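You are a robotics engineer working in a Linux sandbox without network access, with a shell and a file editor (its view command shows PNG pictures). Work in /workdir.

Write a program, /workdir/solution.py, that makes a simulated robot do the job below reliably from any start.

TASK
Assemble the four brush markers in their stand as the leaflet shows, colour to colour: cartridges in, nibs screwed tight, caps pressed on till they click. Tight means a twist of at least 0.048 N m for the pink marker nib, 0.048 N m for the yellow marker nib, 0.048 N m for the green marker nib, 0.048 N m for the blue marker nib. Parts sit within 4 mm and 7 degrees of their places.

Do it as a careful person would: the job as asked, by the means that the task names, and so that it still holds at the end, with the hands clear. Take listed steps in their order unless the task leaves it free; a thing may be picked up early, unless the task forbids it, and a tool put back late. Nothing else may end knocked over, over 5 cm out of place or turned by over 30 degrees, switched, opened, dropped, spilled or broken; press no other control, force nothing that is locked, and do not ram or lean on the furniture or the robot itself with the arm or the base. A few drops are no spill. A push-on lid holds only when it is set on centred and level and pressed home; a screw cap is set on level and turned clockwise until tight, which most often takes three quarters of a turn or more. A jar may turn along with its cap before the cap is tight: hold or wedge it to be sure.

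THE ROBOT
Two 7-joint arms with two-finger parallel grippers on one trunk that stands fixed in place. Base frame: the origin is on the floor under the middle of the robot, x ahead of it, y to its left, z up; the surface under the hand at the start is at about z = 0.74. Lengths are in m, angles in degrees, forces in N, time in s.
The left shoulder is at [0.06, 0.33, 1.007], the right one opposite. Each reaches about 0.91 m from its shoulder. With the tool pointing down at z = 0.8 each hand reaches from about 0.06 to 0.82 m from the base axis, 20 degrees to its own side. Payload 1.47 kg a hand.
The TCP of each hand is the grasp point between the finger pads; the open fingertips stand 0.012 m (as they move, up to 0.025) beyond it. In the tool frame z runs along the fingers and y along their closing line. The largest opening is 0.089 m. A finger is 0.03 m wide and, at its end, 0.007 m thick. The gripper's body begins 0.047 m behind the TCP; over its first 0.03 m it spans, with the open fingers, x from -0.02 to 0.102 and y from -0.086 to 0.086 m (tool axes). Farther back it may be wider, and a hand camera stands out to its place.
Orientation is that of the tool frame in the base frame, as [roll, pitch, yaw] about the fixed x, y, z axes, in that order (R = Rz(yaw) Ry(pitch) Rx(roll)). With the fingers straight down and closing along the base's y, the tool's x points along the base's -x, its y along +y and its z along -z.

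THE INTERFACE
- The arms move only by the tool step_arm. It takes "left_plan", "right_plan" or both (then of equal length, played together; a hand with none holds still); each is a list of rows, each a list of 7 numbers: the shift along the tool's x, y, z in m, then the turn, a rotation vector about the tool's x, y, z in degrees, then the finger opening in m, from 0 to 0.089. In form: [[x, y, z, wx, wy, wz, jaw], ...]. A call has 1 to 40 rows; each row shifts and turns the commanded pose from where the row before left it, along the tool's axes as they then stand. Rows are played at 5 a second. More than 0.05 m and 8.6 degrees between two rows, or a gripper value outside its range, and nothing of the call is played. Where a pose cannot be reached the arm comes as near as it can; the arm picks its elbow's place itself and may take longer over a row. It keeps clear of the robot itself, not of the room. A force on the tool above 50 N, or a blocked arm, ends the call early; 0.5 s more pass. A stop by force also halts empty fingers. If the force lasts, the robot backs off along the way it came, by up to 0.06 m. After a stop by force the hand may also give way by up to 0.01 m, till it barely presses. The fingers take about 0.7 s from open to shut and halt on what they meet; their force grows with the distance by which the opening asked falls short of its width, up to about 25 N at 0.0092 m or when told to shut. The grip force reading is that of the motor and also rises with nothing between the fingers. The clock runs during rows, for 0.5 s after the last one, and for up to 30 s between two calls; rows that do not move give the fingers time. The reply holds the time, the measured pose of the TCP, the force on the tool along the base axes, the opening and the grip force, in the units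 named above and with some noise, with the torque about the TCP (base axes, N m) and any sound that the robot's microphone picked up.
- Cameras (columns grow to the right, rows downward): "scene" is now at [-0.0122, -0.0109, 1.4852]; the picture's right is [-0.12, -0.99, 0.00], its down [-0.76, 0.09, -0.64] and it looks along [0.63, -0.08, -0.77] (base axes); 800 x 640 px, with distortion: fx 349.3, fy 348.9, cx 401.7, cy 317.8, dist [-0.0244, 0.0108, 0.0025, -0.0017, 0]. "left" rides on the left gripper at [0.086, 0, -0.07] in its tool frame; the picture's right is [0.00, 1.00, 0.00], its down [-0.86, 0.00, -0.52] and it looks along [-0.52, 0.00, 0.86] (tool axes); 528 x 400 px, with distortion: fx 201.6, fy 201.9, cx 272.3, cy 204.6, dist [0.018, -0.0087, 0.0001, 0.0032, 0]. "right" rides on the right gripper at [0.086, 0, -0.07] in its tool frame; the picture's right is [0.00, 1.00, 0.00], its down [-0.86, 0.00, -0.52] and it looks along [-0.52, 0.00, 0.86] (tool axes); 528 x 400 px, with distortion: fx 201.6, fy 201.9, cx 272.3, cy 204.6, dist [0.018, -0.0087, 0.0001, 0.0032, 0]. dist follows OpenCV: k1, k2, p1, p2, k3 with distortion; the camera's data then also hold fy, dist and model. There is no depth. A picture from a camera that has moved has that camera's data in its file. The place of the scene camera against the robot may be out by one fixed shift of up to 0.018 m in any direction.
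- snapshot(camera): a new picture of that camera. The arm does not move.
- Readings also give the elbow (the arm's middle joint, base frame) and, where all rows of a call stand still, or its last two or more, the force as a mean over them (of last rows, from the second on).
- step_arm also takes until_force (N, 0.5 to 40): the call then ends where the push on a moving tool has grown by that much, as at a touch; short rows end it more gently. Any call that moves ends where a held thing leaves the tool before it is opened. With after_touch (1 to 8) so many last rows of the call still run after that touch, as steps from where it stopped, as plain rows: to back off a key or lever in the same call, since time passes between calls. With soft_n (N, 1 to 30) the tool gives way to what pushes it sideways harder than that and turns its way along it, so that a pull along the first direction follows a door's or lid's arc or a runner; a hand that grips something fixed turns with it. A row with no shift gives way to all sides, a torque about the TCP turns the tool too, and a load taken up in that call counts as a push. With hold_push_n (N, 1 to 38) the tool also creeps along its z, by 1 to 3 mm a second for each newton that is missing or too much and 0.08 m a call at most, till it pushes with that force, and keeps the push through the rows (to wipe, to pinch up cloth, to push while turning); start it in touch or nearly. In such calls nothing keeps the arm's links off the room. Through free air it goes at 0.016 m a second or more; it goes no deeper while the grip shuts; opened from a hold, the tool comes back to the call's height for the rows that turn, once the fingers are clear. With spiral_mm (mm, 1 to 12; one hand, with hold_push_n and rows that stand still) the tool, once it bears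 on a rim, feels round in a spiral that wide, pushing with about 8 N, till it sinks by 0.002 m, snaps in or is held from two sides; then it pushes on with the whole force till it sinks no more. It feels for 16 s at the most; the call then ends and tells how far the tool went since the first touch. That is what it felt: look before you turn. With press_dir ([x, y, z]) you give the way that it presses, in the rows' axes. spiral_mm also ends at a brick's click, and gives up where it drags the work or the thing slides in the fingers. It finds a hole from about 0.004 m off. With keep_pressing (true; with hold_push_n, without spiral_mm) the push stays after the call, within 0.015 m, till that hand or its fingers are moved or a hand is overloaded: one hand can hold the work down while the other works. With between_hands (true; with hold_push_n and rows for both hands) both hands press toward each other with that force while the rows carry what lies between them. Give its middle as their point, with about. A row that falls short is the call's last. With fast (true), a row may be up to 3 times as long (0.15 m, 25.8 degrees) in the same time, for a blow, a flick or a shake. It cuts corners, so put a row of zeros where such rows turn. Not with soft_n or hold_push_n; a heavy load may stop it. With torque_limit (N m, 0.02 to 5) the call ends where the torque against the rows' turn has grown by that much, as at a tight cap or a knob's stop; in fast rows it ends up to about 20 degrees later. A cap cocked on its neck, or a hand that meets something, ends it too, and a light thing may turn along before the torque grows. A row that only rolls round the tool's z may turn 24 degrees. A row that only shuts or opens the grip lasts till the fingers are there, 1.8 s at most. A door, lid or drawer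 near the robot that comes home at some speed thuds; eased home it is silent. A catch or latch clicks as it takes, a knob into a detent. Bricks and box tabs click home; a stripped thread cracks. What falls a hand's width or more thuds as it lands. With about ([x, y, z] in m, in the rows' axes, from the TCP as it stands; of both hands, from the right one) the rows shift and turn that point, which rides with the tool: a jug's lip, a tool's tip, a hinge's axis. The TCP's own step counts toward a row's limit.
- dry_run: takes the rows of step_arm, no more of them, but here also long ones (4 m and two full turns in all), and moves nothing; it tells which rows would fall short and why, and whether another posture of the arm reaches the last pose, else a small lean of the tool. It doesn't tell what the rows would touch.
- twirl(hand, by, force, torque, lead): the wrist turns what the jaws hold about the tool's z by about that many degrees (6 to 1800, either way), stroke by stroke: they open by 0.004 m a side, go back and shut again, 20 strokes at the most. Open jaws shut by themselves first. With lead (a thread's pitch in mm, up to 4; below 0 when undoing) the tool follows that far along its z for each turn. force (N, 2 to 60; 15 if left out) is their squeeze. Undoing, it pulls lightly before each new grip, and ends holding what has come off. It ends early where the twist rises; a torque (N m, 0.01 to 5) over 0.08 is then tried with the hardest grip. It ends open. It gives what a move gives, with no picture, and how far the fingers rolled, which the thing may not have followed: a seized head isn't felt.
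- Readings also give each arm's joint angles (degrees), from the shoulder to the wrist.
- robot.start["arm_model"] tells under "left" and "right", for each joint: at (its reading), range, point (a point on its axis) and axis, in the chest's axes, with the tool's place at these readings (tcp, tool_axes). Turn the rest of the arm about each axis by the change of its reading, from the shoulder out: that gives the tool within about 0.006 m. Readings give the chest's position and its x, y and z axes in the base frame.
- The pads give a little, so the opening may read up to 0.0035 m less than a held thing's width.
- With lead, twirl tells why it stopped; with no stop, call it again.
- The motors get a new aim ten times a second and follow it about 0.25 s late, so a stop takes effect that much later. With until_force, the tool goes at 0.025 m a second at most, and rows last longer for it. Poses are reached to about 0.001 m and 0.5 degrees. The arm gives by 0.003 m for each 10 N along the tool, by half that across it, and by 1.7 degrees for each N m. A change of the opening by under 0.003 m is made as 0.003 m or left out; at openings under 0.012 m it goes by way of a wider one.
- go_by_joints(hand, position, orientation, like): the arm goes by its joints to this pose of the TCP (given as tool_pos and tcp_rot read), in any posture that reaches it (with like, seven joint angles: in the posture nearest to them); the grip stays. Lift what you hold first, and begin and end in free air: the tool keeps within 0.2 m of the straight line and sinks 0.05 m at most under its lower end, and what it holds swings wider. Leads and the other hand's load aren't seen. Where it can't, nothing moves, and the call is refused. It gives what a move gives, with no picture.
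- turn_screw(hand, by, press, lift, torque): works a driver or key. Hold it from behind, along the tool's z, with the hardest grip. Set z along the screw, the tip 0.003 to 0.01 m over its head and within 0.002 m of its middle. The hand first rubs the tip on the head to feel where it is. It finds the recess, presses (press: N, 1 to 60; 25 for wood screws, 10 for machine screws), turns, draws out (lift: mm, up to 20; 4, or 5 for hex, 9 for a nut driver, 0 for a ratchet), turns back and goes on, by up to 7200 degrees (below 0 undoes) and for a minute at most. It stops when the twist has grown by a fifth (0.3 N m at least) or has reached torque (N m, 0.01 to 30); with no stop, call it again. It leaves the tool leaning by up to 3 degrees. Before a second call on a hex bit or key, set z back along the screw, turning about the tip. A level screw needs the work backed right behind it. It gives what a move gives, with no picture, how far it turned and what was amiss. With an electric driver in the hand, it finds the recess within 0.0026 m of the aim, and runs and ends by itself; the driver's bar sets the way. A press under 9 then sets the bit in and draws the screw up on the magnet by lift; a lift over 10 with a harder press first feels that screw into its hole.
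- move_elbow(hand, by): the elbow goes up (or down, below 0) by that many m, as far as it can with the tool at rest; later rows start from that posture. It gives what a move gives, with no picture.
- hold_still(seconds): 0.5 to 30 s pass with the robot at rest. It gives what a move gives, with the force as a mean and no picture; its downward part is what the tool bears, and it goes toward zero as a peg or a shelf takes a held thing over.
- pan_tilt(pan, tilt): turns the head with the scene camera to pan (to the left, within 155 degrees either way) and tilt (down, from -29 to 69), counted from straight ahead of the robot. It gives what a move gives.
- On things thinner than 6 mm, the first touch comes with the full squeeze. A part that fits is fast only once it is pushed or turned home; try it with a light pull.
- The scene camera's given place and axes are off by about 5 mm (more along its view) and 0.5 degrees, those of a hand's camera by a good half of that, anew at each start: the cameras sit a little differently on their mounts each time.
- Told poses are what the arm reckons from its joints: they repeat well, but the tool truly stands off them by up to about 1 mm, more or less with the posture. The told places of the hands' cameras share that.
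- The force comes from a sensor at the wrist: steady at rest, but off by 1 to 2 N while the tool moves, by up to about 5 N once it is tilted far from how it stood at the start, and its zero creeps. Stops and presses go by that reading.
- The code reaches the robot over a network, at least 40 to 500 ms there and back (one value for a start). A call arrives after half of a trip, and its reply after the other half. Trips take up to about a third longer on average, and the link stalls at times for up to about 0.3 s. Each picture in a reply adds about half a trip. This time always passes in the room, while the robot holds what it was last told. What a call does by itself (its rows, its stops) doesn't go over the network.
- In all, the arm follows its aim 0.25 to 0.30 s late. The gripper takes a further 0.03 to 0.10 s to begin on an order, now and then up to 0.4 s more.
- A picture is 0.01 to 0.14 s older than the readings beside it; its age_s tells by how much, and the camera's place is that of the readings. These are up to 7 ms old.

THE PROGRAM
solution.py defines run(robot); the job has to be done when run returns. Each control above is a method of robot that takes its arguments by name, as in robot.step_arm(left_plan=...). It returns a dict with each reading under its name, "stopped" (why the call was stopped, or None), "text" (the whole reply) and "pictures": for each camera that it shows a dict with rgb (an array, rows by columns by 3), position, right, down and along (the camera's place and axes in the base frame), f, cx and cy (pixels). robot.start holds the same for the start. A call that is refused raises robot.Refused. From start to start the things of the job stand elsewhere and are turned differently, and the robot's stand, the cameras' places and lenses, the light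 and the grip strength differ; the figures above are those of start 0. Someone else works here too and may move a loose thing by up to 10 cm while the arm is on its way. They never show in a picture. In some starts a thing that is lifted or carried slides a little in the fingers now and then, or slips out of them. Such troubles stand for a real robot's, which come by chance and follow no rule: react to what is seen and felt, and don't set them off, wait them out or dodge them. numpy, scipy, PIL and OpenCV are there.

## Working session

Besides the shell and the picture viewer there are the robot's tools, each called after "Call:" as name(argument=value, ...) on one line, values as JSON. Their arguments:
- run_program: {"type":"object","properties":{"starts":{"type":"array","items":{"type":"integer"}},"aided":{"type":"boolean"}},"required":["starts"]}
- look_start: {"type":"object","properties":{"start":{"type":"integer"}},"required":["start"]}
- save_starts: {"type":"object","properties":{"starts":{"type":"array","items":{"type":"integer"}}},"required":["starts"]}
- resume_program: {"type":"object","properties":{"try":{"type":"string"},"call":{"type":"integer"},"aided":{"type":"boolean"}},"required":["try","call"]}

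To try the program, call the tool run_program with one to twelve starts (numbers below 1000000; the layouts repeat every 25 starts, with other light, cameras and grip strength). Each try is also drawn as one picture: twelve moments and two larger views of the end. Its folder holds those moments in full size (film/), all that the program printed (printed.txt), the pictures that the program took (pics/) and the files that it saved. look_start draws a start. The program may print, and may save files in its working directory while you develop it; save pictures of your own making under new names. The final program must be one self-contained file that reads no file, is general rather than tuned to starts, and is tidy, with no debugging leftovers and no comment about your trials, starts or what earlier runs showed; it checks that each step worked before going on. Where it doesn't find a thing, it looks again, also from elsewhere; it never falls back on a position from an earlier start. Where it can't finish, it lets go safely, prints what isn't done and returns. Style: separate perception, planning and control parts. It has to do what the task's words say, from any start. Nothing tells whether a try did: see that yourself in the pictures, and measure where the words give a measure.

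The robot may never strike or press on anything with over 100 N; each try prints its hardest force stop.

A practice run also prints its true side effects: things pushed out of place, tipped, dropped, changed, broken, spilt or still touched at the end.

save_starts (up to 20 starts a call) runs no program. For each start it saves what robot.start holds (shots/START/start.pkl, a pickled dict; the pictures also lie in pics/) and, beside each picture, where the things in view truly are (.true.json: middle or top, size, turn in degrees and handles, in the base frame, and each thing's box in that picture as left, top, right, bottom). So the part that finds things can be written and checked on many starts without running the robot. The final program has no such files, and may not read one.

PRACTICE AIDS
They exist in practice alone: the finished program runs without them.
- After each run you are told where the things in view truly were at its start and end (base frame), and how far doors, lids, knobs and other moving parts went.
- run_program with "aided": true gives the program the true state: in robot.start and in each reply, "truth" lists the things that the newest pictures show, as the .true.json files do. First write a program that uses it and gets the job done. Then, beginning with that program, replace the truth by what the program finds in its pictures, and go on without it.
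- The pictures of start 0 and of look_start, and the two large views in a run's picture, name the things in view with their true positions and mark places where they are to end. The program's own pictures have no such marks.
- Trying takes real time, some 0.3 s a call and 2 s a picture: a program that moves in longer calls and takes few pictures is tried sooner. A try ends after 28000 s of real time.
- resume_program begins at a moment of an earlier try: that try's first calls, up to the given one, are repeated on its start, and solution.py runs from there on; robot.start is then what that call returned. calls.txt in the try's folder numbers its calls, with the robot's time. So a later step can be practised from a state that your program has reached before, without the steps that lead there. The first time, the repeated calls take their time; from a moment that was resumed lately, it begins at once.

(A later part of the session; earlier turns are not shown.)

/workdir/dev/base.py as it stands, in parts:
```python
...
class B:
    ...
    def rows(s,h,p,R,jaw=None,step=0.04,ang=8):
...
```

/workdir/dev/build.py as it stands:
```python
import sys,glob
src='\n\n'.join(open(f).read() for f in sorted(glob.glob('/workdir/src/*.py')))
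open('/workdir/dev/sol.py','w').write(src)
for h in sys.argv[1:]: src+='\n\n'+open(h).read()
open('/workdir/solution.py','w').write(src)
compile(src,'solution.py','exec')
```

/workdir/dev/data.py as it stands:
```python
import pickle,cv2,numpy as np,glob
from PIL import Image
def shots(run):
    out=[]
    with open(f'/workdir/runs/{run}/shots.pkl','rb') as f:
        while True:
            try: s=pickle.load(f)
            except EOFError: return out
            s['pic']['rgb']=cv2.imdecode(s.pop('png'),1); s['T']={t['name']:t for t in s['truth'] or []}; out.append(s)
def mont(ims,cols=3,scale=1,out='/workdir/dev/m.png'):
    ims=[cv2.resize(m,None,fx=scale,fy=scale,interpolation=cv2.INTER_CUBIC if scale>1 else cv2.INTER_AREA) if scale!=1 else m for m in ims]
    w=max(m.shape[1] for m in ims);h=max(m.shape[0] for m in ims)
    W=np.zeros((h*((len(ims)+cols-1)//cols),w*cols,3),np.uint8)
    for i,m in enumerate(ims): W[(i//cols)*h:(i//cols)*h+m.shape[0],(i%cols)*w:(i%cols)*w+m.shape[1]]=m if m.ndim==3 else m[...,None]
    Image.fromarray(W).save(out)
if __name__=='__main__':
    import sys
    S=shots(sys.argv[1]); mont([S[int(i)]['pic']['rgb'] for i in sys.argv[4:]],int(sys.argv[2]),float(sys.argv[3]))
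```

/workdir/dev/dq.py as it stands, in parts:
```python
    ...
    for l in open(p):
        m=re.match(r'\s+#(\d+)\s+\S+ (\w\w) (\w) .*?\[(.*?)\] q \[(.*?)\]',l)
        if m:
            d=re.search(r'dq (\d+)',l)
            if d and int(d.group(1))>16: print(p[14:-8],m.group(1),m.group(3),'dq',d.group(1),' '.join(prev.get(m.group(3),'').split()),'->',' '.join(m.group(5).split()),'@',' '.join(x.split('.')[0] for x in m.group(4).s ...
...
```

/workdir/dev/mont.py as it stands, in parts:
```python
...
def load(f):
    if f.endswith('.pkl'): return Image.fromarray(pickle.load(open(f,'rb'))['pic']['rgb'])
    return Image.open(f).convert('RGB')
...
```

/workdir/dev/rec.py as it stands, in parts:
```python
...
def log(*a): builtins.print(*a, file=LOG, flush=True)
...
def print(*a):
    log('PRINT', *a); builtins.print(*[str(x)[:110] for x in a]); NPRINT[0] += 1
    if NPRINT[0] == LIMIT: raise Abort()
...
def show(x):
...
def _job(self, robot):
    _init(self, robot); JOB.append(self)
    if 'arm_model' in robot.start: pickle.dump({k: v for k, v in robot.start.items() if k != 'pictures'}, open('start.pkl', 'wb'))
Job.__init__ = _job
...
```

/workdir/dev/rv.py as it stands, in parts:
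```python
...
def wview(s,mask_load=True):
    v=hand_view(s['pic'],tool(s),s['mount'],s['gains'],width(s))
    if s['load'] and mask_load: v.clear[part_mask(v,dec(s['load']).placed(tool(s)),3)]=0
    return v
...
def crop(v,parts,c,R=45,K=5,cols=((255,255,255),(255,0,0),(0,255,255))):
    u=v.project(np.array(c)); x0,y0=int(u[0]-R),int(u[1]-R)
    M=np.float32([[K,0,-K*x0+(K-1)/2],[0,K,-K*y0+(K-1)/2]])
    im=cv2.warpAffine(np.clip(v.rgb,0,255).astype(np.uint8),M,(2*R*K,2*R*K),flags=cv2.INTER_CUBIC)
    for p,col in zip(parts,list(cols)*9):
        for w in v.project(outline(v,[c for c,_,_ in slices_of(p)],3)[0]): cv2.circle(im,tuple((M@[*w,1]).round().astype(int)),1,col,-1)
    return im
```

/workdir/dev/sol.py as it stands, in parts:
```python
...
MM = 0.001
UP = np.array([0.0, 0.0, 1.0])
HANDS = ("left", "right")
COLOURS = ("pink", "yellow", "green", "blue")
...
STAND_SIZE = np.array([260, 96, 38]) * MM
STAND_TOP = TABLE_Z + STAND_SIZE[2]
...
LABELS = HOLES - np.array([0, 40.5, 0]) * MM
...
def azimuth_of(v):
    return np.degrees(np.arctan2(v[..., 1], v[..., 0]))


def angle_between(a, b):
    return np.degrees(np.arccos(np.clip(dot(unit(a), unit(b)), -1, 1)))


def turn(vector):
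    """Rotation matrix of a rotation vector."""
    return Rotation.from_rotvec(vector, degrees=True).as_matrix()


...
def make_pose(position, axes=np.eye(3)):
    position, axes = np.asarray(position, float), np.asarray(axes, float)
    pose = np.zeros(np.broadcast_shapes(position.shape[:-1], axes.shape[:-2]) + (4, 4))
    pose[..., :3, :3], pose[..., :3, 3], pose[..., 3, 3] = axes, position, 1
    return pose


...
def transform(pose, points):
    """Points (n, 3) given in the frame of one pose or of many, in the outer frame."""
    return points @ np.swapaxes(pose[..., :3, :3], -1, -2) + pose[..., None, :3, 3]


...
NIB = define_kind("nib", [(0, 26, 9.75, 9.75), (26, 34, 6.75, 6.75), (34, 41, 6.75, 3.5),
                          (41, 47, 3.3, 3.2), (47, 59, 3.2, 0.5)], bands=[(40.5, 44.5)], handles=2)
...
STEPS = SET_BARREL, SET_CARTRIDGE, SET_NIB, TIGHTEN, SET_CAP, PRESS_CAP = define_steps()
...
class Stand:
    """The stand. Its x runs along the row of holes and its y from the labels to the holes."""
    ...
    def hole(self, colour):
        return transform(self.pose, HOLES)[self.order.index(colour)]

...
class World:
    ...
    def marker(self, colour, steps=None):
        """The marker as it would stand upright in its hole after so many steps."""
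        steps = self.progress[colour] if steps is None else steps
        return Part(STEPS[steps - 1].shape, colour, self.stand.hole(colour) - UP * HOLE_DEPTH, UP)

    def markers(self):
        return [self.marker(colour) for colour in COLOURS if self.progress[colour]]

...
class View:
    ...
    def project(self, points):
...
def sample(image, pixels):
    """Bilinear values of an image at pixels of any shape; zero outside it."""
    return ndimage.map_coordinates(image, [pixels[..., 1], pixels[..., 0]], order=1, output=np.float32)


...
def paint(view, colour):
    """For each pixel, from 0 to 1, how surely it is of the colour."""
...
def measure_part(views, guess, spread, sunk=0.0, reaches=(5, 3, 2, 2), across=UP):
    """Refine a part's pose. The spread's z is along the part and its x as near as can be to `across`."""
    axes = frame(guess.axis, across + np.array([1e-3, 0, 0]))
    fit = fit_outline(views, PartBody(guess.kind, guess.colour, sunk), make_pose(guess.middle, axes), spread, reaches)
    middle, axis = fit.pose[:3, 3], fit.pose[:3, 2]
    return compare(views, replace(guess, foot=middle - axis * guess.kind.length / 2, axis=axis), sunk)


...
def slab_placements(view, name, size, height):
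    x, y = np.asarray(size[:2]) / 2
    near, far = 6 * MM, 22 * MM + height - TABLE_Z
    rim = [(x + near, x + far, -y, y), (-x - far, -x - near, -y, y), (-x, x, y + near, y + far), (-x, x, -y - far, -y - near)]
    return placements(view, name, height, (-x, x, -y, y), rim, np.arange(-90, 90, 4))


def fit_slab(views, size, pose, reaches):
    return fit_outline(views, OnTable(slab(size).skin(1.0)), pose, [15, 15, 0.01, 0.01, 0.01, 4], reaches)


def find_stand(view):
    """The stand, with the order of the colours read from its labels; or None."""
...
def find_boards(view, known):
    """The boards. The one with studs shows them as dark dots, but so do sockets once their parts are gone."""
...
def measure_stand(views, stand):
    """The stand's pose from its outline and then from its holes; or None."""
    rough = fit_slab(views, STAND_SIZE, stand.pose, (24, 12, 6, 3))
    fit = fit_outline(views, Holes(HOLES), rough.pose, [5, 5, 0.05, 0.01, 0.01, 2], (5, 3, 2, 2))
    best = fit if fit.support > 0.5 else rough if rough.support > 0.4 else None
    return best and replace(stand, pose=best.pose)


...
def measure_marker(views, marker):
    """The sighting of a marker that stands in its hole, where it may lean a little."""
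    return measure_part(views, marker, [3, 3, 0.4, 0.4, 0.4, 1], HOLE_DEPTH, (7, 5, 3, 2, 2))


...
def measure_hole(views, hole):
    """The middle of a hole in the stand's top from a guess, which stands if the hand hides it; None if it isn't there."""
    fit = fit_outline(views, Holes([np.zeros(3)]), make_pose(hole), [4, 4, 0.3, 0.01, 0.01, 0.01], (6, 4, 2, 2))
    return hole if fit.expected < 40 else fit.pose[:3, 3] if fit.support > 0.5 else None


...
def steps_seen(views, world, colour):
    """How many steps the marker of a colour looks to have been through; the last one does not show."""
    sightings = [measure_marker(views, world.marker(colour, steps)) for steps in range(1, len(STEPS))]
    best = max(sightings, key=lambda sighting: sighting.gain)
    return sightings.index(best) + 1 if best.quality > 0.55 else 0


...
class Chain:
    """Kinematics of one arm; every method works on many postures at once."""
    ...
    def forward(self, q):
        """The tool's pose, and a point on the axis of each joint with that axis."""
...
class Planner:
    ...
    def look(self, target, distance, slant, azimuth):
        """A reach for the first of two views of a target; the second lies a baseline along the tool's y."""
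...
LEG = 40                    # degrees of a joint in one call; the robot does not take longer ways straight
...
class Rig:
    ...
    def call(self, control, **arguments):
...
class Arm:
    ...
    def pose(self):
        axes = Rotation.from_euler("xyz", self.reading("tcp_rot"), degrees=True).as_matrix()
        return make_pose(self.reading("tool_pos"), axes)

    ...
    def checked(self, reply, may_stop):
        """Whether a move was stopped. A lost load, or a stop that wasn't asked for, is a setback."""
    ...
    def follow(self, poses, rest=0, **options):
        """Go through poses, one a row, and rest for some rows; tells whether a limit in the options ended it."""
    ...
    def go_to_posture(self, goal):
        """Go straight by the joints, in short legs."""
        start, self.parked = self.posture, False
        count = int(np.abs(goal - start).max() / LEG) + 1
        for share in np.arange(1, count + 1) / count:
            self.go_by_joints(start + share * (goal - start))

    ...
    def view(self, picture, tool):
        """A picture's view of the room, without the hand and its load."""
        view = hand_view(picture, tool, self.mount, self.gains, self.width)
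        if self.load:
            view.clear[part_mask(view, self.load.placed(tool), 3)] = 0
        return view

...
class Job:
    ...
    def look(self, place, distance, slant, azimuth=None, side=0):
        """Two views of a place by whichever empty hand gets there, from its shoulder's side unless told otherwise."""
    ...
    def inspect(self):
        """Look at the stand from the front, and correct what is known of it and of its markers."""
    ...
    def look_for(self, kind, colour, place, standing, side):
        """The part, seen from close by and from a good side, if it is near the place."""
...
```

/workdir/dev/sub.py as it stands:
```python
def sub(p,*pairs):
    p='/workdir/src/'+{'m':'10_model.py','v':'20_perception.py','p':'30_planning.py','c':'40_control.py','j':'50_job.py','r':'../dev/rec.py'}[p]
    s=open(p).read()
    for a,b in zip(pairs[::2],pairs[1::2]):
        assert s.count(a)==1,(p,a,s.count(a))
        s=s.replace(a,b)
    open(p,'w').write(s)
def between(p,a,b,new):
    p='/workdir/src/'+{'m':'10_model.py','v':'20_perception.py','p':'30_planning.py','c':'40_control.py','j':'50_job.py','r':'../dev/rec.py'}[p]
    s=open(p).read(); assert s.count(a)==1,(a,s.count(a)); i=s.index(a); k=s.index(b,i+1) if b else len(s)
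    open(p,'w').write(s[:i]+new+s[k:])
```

```bash
cd /workdir && cat > dev/t2.py <<'E'
from rv import *
import re,glob,pickle
A=[];B=[]
for p in sorted(glob.glob('/workdir/runs/02[23]*/log.txt')):
    st=pickle.load(open(p.replace('log.txt','start.pkl'),'rb')); ch={h[0]:Chain(st,h) for h in HANDS}; H={'l':[],'r':[]}
    for l in open(p):
        m=re.match(r'\s+#(\d+)\s+\S+ (\w\w) (\w) .*?\[(.*?)\] q \[(.*?)\]',l)
        if not m: continue
        h=m.group(3); q=np.array(m.group(5).split(),float); d=re.search(r'dq (\d+)',l)
        if d and len(H[h])>1:
            def f(q):
                t,pts,_=ch[h].forward(np.array([H[h][-1],q])); low=t[:,2,3].min()
                return [(pts[1,4,2]-low)/MM,(pts[1,4,2]-t[1,2,3])/MM,pts[1,4,2]/MM,angle_between(t[1,:3,2],-UP)]
            if int(d.group(1))>19: B.append(f(q)+f(2*H[h][-1]-H[h][-2]))
            else: A.append(f(q))
        H[h].append(q)
A=np.array(A); B=np.array(B)
print('accepted lowest',np.sort(A[:,0])[:8].round(),np.sort(A[:,1])[:8].round(),np.sort(A[:,2])[:8].round(),np.sort(A[:,3])[-8:].round())
print(B.round().astype(int))
E
cd dev; python3 t2.py
```

```text
accepted lowest [-37. -31. -27. -26. -23. -19. -13.  -8.] [-38. -37. -36. -33. -31. -31. -30. -27.] [878. 884. 890. 891. 892. 892. 892. 892.] [88. 88. 88. 88. 88. 88. 89. 89.]
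[[ -17  -17  933   82  -35  -35  925   82]
 [ -21  -21  923   82   20   20  984   69]
 [ -15  -15  932   82  -36  -36  919   83]
 [  -9  -28  922   82   -3  -20  928   80]
 [ -17  -17  921   82  -44  -44  893   83]
 [ 175  175 1132   50  175  175 1133   50]
 [ -27  -27  920   82  -38  -38  902   83]
 [ -23  -28  920   82  -25  -25  918   81]
 [  -6  -28  918   82  -20  -42  904   83]
 [  -9  -14  923   81  -27  -45  905   83]
 [ -18  -18  930   82  -35  -35  905   81]
 [ -20  -20  932   82  -41  -41  912   82]
 [ -27  -27  922   83  -43  -43  908   83]
 [ -10  -27  924   82  -20  -40  915   83]
 [ 233  225 1099   31  223  223 1088   30]
 [  36    9  960   82   -8  -45  916   84]
 [ -24  -24  931   82  -33  -33  936   82]]
```

```bash
cd /workdir/dev && cat > e4.py <<'E'
from sub import sub, between
between('v','def find_stand(view):','def find_boards(','''def find_stand(view, known):
    """The stand, with the order of the colours read from its labels; or None. A known one has not been turned round."""
    patch = np.array([(x, y, 0) for x in (-10, 0, 10) for y in (-3, 0, 3)]) * MM

    def label_shares(stand):
        pixels = view.project(transform(stand.pose, LABELS[:, None] + patch))
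        return np.array([sample(paint(view, colour), label).mean() for colour, label in zip(stand.order, pixels)])

    for rough in slab_placements(view, "wood", STAND_SIZE, STAND_TOP):
        fitted = fit_slab([view], STAND_SIZE, rough, (6, 4, 2, 2)).pose
        stands = [Stand(pose, order) for pose in (fitted, fitted @ make_pose(np.zeros(3), turn(UP * 180)))
                  for order in itertools.permutations(COLOURS)
                  if not known or (order == known.order and pose[:3, 0] @ known.pose[:3, 0] > 0)]
        best = max(stands, key=lambda stand: label_shares(stand).sum())
        if np.sum(label_shares(best) > 0.3) >= (2 if known else 3):
            return best
    return None


''')
sub('v','    stand = find_stand(view)\n','    stand = find_stand(view, world.stand)\n')
between('v','def steps_seen(',None,'''def steps_seen(views, world, colour):
    """How many steps the marker of a colour looks to have been through, but for the last one, which does not show.

    None if the views show neither a marker nor an empty hole.
    """
    sightings = [measure_marker(views, world.marker(colour, steps)) for steps in range(1, len(STEPS))]
    best = max(sightings, key=lambda sighting: sighting.gain)
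    if best.quality > 0.55:
        return sightings.index(best) + 1
    return None if measure_hole(views, world.stand.hole(colour)) is None else 0
''')
between('j','    def inspect(self):','    def look_for(','''    def inspect(self):
        """Look at the stand from the front, and correct what is known of it and of its markers."""
        world, unseen = self.world, list(COLOURS)
        for side in (0, 25, -25):
            views = self.look(world.stand.pose[:3, 3] + UP * 0.055, 0.2, 50, azimuth_of(world.stand.pose[:3, 1]), side)
            world.stand = measure_stand(views, world.stand) or world.stand
            counts = {colour: steps_seen(views, world, colour) for colour in unseen}
            unseen = [colour for colour in unseen if counts[colour] is None]
            for colour, seen in counts.items():
                done = world.progress[colour]
                if seen is not None and seen > done and STEPS[seen - 1] is TIGHTEN:
                    seen -= 1       # tightness has to be felt
                if seen not in (None, min(done, STEPS.index(PRESS_CAP))):
                    print(f"The {colour} marker looks {seen} steps done, not {done}.")
                    world.progress[colour] = seen
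            if not unseen:
                return
        print(f"Not made out in the stand: {', '.join(unseen)}.")

''')
between('c','    def go_to_posture(self, goal):','    # --- The fingers','''    def go_to_posture(self, goal):
        """Go straight by the joints, in short legs."""
        start, self.parked = self.posture, False
        count = int(np.abs(goal - start).max() / LEG) + 1
        for share in np.arange(1, count + 1) / count:
            self.go_by_joints(start + share * (goal - start))

    def go_by_joints(self, goal, splits=2):
        """One leg, or two halves of it where the robot will not do it at once.

        Asked for a posture with the wrist under the tool, the robot swings into another one; such a leg goes by rows.
        """
        tools, points, _ = self.chain.forward(np.linspace(self.posture, goal, 11)[1:])
        if points[-1, 4, 2] < tools[-1, 2, 3] - 15 * MM:
            self.follow(tools, fast=True)
            return
        angles = Rotation.from_matrix(tools[-1, :3, :3]).as_euler("xyz", degrees=True)
        try:
            reply = self.rig.call("go_by_joints", hand=self.hand, position=tools[-1, :3, 3].tolist(),
                                  orientation=angles.tolist(), like=goal.tolist())
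        except Setback:
            if not splits:
                raise
            self.go_by_joints((self.posture + goal) / 2, splits - 1)
            self.go_by_joints(goal, splits - 1)
        else:
            self.checked(reply, may_stop=False)

''')
E
python3 e4.py; cd ..; python3 dev/build.py dev/rec.py; cat > dev/t2.py <<'E'
from rv import *
S=shots('023_start31'); s=S[51]; v=wview(s); W=world(s); p=W.loose[NIB,'pink']
g=measure_part([v],p,[0.1,4,4,4,.2,1],0,(8,5,3,2,2)); print(g.quality,g.seen,(g.part.middle-p.middle)/MM)
ims=[crop(v,[p,g.part],p.middle,R=70,K=3)]
for r,key in (('023_start40',(NIB,'pink')),('023_start45',(NIB,'yellow'))):
    L=open(f'/workdir/runs/{r}/log.txt').read().split('\n'); k=[i for i,l in enumerate(L) if 'met something beside' in l][0]
    n=int([l for l in L[:k] if 'shot' in l][-1].split()[1]); s=shots(r)[n]; v=wview(s); W=world(s)
    print([l[:130] for l in L[:k] if l.startswith('= fetching')][-1]); print(L[k-1][:130])
    ims.append(crop(v,list(W.loose.values()),W.loose[key].middle,R=70,K=3))
cv2.imwrite('/workdir/dev/m.png',np.hstack(ims)[...,::-1])
E
cd dev; python3 t2.py
```

```text
0.4008288105019948 1.0 [ 2.08  0.82 -0.01]
= fetching <reach cost 2.8 tilt 7 xaz -91 jaw 29 q [  7  22  -5 123  16  36  80] th 82 contact 26 foot [-12.   0.  21.]> 2.1s
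  #391  539.6 st r n2f [ 552.  -298.7  781. ] q [  7  21  -5 124  16  36  81] F [-0.2, 0.0, -0.2] T [-0.01, -0.01, 0.0] w 0.0296  
= fetching <reach cost 6.4 tilt 15 xaz 79 jaw 26 q [ 65  33 -54 125  18  43 -78] th 74 contact 12 foot [-23.   0.  27.]> 0.9s
  #674  911.6 st r n3f [ 514.7 -271.2  783.3] q [ 62  30 -51 125  13  42 -75] F [0.6, -0.4, 1.1] T [0.14, 0.0, 0.0] w 0.0268  stop
```

View /workdir/dev/m.png

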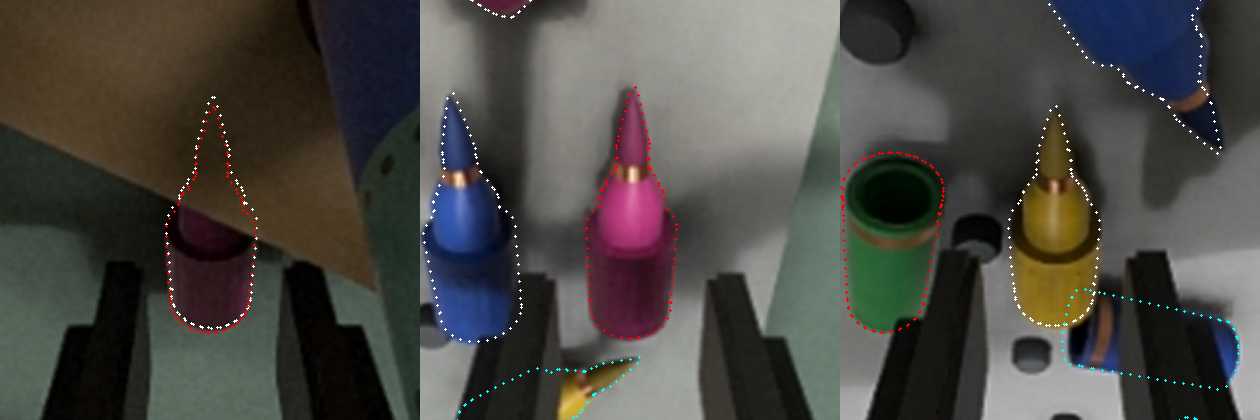

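```bash
cd /workdir && f() { sed 's/q \[[^]]*\]//; s/T \[[^]]*\]//; s/stopped in row \([0-9]*\) ([a-z]* hand): TOUCH;.*/STOP\1/; s/  */ /g' | cut -c1-${1:-110}; }; grep -B5 "met something beside" runs/023_start40/log.txt | f; echo; grep -B4 "met something beside" runs/023_start45/log.txt | f; echo; n=$(grep -n "PRINT Looking again" runs/023_start45/log.txt | cut -d: -f1); m=$(head -$n runs/023_start45/log.txt | grep -n "= load err" | tail -1 | cut -d: -f1); sed -n "$m,$((m+14))p" runs/023_start45/log.txt | f; grep -B1 "has slid" runs/023_start45/log.txt | f
```

```text
= measure_again <pink nib [ 552. -313.8 759. ] tilt 89.4 az -92 err [0. 0.2 0. ]> 0.0s
 #388 536.2 st r n2f [ 552.5 -298.2 793.8] F [0.1, 0.2, 0.0] w 0.0296 
 #389 537.2 st r n2f [ 552.7 -299.6 785.9] F [0.1, -0.1, 0.0] w 0.0296 
 #390 538.4 st r n2f [ 552.1 -298.7 781.2] F [-0.1, 0.3, -0.1] w 0.0296 STOP2
 #391 539.6 st r n2f [ 552. -298.7 781. ] F [-0.2, 0.0, -0.2] w 0.0296 STOP2
PRINT Setback at 'nib set on', pink: the fingers met something beside the pink nib.

 #671 908.0 st r n2f [ 514.4 -271.7 792.3] F [-0.3, -1.0, 0.1] w 0.0268 
 #672 909.1 st r n2f [ 515.5 -271.6 786.7] F [-0.1, -0.8, 0.2] w 0.0268 
 #673 910.4 st r n2f [ 515.4 -271.3 783.2] F [0.2, -0.4, 0.7] w 0.0268 STOP2
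 #674 911.6 st r n3f [ 514.7 -271.2 783.3] F [0.6, -0.4, 1.1] w 0.0268 STOP3
PRINT Setback at 'nib set on', yellow: the fingers met something beside the yellow nib.

= load err(tool) [3.8 1.3 0.3] tilt 0 true 1
= measure_stand <stand [535.42 -31.61 777.99] -98.6 [0.536, -0.03, 0.759]> 0.0s
= measure_aim [ 529. -127.8 777.9] 0.0s
 #184 260.5 st l n2 [ 526.1 -127.5 916.3] F [0.1, 0.1, -0.2] w 0.0193 
 #185 264.2 st l n15f [ 526.1 -126.9 844.6] F [-0.3, -0.3, -0.4] w 0.0193 
 #186 265.1 st l n1f [ 526. -127.5 841.6] F [0.2, -0.1, -0.7] w 0.0193 
 #187 266.0 st l n1f [ 526.7 -127.2 840. ] F [-0.2, -0.2, -0.3] w 0.0193 
 #188 267.1 st l n8f [ 527. -127.2 837.7] F [0.1, -0.4, 0.5] w 0.0193 STOP3
 #189 268.4 st l n18f [ 526.8 -127.2 837.7] F [0.3, -0.4, 0.3] w 0.0193 STOP4
 #190 269.3 st l n1 [ 525.1 -127.2 839.5] F [-0.2, -0.2, -0.4] w 0.0193 
 #191 270.3 st l n1f [ 528.9 -127. 840.8] F [-0.3, -0.2, -0.4] w 0.0193 
 #192 271.2 st l n1f [ 526.5 -127.9 839.4] F [-0.1, -0.2, -0.4] w 0.0193 
 #193 272.3 st l n8f [ 526.9 -128.6 837.9] F [0.2, -0.2, 0.6] w 0.0193 STOP2
 #194 273.5 st l n18f [ 526.9 -128.3 837.9] F [0.4, -0.5, 0.5] w 0.0193 STOP3
 #195 274.4 st l n1 [ 527.9 -127. 840.4] F [-0.2, -0.1, 0.0] w 0.0193 
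= load err(tool) [6.5 0.4 1.1] tilt 0 true 10
PRINT Setback at 'barrel in the stand', blue: the blue barrel has slid in the fingers.
```

```bash
cd /workdir && f() { sed 's/q \[[^]]*\]//; s/stopped in row \([0-9]*\) ([a-z]* hand): .*/STOP\1/; s/  */ /g' | cut -c1-${1:-125}; }; n=$(grep -n "PRINT Looking again" runs/023_start45/log.txt | cut -d: -f1); head -$n runs/023_start45/log.txt | grep "^= measure_again\|^= fetching" | tail -2 | f 150; echo; awk '/add_part  nib set on green/{p=1} p' runs/023_start42/log.txt | grep "^= measure_again\|^= fetching\|load err\|PRINT\|^> lay\|^> add" | head -19 | f 140; echo;  n=$(grep -n "does not get tight" runs/023_start30/log.txt | cut -d: -f1); head -$n runs/023_start30/log.txt | awk '/^> screw/{p=1} p' | grep "t \[\|measure_nib" | grep "n[0-9]*t \|measure_nib" | f 100 | awk 'NR==1 || NR>7' | head -12;  grep -m1 "= screwing" runs/023_start30/log.txt | f 150
```

```text
= fetching <reach cost 0.9 tilt 10 xaz 30 jaw 34 th 10 contact 37 foot [-8. 0. 59.]> 0.4s
= measure_again <blue barrel [609.9 274.9 785.3] tilt 0.0 az 98 err [ 1.9 -0.1 0.3]> 0.0s

> add_part nib set on green
= fetching <reach cost 3.9 tilt 17 xaz 83 jaw 34 th 74 contact 26 foot [-12. 0. 22.]> 3.0s
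= measure_again <green nib [ 748.9 -513. 749.7] tilt 91.3 az 81 err [0.9 0. 0.7]> 0.0s
= load err(tool) [-0.2 -0.2 -0.5] tilt 0 true 14
PRINT Setback at 'nib set on', green: the green nib has slid in the fingers.
> lay_down right
> add_part nib set on blue
= fetching <reach cost 4.0 tilt 15 xaz 134 jaw 34 th 74 contact 17 foot [-23. 0. 26.]> 0.6s
= measure_again <blue nib [ 582.1 -403.1 759.1] tilt 89.2 az 134 err [ 1.1 -1.1 0.1]> 0.0s
= load err(tool) [-0.8 0.3 0.3] tilt 0 true 2
> add_part nib set on green
= fetching <reach cost 2.8 tilt 10 xaz 92 jaw 34 th 82 contact 26 foot [-12. 0. 21.]> 0.7s
= measure_again <green nib [ 658.4 -424.4 758.6] tilt 91.7 az 92 err [0.4 0.6 0.6]> 0.0s
= load err(tool) [ 0.2 -0.4 -1.2] tilt 0 true 13
PRINT Looking again, as the green nib does not go in.
= load err(tool) [ 0.9 -0. -1.1] tilt 0 true 13
PRINT Setback at 'nib set on', green: the green nib does not go in.
> lay_down right
> add_part nib set on green

= measure_nib <pink nib [514. 14.5 863. ] tilt 0.0 az 0 err [ 0. -0.5 1. ]> 0.0s
 #638 1015.8 st l n29t [519.1 17.1 860.6] F [2.2, 9.2, 2.6] T [0.34, 0.07, 0.01] w 0.0192 
 #642 1028.3 st l n29t [518.9 17.1 859.3] F [3.3, 8.3, 1.3] T [0.24, 0.04, 0.01] w 0.0196 
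 #646 1040.5 st l n29t [519.4 17.2 859.5] F [2.0, 9.9, 1.6] T [0.29, 0.05, 0.02] w 0.0192 
 #650 1053.0 st l n29t [519.4 17.3 859.7] F [2.8, 9.2, 2.7] T [0.37, 0.06, 0.01] w 0.0192 
 #654 1064.8 st l n29t [519.6 17.3 859.4] F [2.9, 8.8, 1.4] T [0.28, 0.04, 0.01] w 0.0192 
 #658 1077.0 st l n29t [519.6 17.2 859.3] F [3.2, 8.1, 1.1] T [0.17, 0.05, 0.02] w 0.0196 
 #662 1088.9 st l n29t [519.2 17.4 859.4] F [3.5, 8.1, 0.7] T [0.23, 0.02, 0.02] w 0.0192 
 #666 1101.1 st l n29t [519.6 16.8 859.8] F [2.5, 9.4, 3.0] T [0.22, 0.06, 0.02] w 0.0192 
= screwing <reach cost 2.0 tilt 12 xaz -72 jaw 28 th 12 contact 17 foot [-4. 0. 32.] stroke 72> 0.1s
```

```bash
cd /workdir && f() { sed 's/stopped in row \([0-9]*\) ([a-z]* hand): .*/STOP\1/; s/  */ /g; s/ F \[/ F[/; s/, /,/g' | cut -c1-${1:-135}; }; awk '/^> screw/{n++} n==1' runs/023_start30/log.txt | sed -n '10,21p' | f; echo ...; grep -B4 "does not get tight" runs/023_start30/log.txt | f; grep "= steadying\|= screwing" runs/023_start30/log.txt | sed -n '1,2p;9,10p' | f 150; awk '/^> screw/{n++} n==5' runs/023_start30/log.txt | grep "n[0-9]*t \|measure_nib" | f | head -9 | awk 'NR<3||NR>5'
```

```text
 shot 75 left screw
= measure_nib <pink nib [514. 14.5 863. ] tilt 0.0 az 0 err [ 0. -0.5 1. ]> 0.0s
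 #610 944.0 st l n9f [510.9 13.9 895.5] q [ 40 14 -3 115 -10 42 43] F[-0.3,-0.6,0.5] T [0.11,-0.03,0.05] w 0.0288 
 #611 945.8 st l n5f [510.7 14.6 873.6] q [ 40 15 -3 116 -10 39 44] F[-0.3,-0.2,0.4] T [0.04,-0.03,0.04] w 0.0288 
 #612 947.0 st l n2f [511.5 14.1 864.9] q [ 40 16 -3 117 -11 37 45] F[-0.6,-0.2,0.1] T [0.05,-0.09,0.04] w 0.0288 
 #613 948.2 st l n1 [511.6 14.5 865.1] q [ 40 16 -3 117 -11 37 45] F[-0.3,1.8,0.7] T [0.1,-0.08,0.03] w 0.0192 
 #614 953.1 st l n18t [516.4 16.6 864.6] q [ 11 27 22 100 1 59 -113] F[2.5,3.1,1.3] T [0.28,-0.01,0.04] w 0.0192 
 #615 955.1 st l n1 [516.5 16.5 864.7] q [ 11 27 22 100 1 59 -113] F[-0.1,-0.1,0.1] T [0.03,-0.02,0.03] w 0.0283 
 #616 957.5 st l n8 [510.6 13.6 864.7] q [ 41 16 -4 117 -10 38 45] F[-0.4,-0.8,0.3] T [0.11,-0.05,0.05] w 0.0283 
 #617 959.0 st l n1 [510.6 14.7 864.2] q [ 41 16 -4 117 -10 38 45] F[-0.8,2.1,0.8] T [0.15,-0.08,0.05] w 0.0196 
 #618 964.0 st l n18t [517.9 17.3 863.5] q [ 12 27 22 100 1 59 -113] F[2.2,3.4,0.2] T [0.19,-0.13,0.03] w 0.0196 
 #619 965.6 st l n1 [518. 17.3 863.6] q [ 12 27 22 100 1 59 -113] F[-0.3,-0.2,0.1] T [0.06,-0.04,0.03] w 0.0283 
...
 #665 1094.5 st l n1 [508.5 13.6 860.3] q [ 39 16 -2 118 -11 36 45] F[-1.2,8.3,3.0] T [0.31,-0.06,0.09] w 0.0196 
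 #666 1101.1 st l n29t [519.6 16.8 859.8] q [ 8 29 26 99 -2 59 -111] F[2.5,9.4,3.0] T [0.22,0.06,0.02] w 0.0192 
 #667 1102.7 st l n1 [519.8 16.8 859.8] q [ 8 29 26 99 -2 59 -111] F[0.0,0.3,0.1] T [-0.04,-0.01,0.03] w 0.0283 
 #668 1105.1 st l n8 [507.3 9.6 859.4] q [ 39 16 -2 118 -11 36 46] F[0.0,2.1,0.4] T [0.11,-0.02,0.05] w 0.0288 
PRINT Setback at 'nib screwed tight',pink: the pink nib does not get tight.
= steadying <reach cost 2.4 tilt 85 xaz -20 jaw 34 q [ 65 46 -2 111 -93 82 157] th 85 contact 28 foot [-45. 0. 21.]> 0.0s
= screwing <reach cost 2.0 tilt 12 xaz -72 jaw 28 q [ 31 16 1 117 12 38 -48] th 12 contact 17 foot [-4. 0. 32.] stroke 72> 0.1s
= steadying <reach cost 1.8 tilt 85 xaz -10 jaw 34 q [ 42 44 21 121 -114 91 158] th 85 contact 28 foot [-45. 0. 21.]> 0.1s
= screwing <reach cost 0.9 tilt 0 xaz -18 jaw 28 q [ 35 22 0 106 0 52 17] th 0 contact 20 foot [ 0. 0. 29.] stroke 72> 0.1s
= measure_nib <pink nib [514.9 14.9 863. ] tilt 0.0 az 0 err [-0.1 -0.1 3. ]> 0.0s
 #958 1650.7 st l n29t [514.8 14.4 856.4] q [ 21 23 15 106 -8 51 -50] F[0.1,0.1,-0.8] T [-0.08,-0.1,0.04] w 0.0192 
 #974 1696.0 st l n29t [515.2 15.5 856.5] q [ 35 23 -1 106 1 51 47] F[-0.5,0.5,0.3] T [-0.02,-0.07,0.01] w 0.0196 STOP9
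```

```bash
cd /workdir && f() { sed 's/q \[[^]]*\]//; s/T \[[^]]*\]//; s/stopped in row \([0-9]*\) ([a-z]* hand): .*/STOP\1/; s/  */ /g; s/, /,/g' | cut -c1-${1:-90}; }; n=$(grep -n "PRINT Looking again" runs/023_start42/log.txt | cut -d: -f1); m=$(head -$n runs/023_start42/log.txt | grep -n "= load err" | tail -1 | cut -d: -f1); sed -n "$m,$((n))p" runs/023_start42/log.txt | f | awk 'NR<7 || /STOP/' | awk 'NR<9 || NR%4==0'; echo; awk '/add_part  nib set on blue/{p=1} p' runs/023_start42/log.txt | grep -m2 "stopped" | f;  awk '/add_part  nib set on yellow/{p=1} p' runs/023_start42/log.txt | grep -m2 "stopped\|= fetch" | f 130
```

```text
= load err(tool) [ 0.2 -0.4 -1.2] tilt 0 true 13
= measure_aim [638.7 -62.6 837.9] 0.0s
 #602 829.4 st r n4 [622.3 -53.3 929.7] F [-0.1,0.0,0.2] w 0.0192 
 #603 832.4 st r n12f [621.8 -52.9 871.8] F [0.2,-0.2,0.2] w 0.0192 
 #604 833.5 st r n2f [621.8 -52.5 866.9] F [0.3,-0.2,0.2] w 0.0192 
 #605 834.7 st r n2f [622.7 -52.4 866.3] F [0.1,-0.3,1.1] w 0.0192 STOP2
 #606 836.1 st r n5f [622.2 -52.4 866.5] F [0.2,-0.3,1.2] w 0.0192 STOP4
 #610 840.0 st r n6f [624.3 -53.6 866.2] F [0.2,0.0,0.8] w 0.0192 STOP3
 #619 849.6 st r n6f [621.7 -51.8 866. ] F [0.2,-0.3,1.7] w 0.0192 STOP3
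 #629 860.8 st r n6f [622.2 -54.8 865.9] F [0.2,-0.3,1.5] w 0.0192 STOP3
 #639 871.4 st r n6f [625.9 -53.5 866.1] F [0.3,-0.2,1.5] w 0.0192 STOP3
 #649 881.9 st r n6f [624.1 -50.9 866.3] F [0.2,-0.4,0.9] w 0.0192 STOP3
 #659 892.2 st r n6f [621.1 -52. 865.9] F [0.0,-0.2,1.4] w 0.0192 STOP3
 #669 902.7 st r n6f [620.8 -54.9 866.2] F [-0.4,-0.4,1.0] w 0.0192 STOP3
 #679 913.1 st r n6f [624.2 -55.9 865.8] F [0.1,-0.1,1.4] w 0.0192 STOP3

 #561 773.4 st r n4f [ 630.8 -146.8 862.8] F [-0.3,0.1,1.8] w 0.0192 STOP4
 #562 774.8 st r n5f [ 630.7 -147.3 862.6] F [-0.3,0.1,1.9] w 0.0192 STOP4
= fetching <reach cost 3.6 tilt 8 xaz 144 jaw 29 th 82 contact 20 foot [-20. 0. 22.]> 3.3s
 #466 643.5 st r n4f [632.6 10.2 858. ] F [0.1,-0.4,1.5] w 0.0192 STOP4
```

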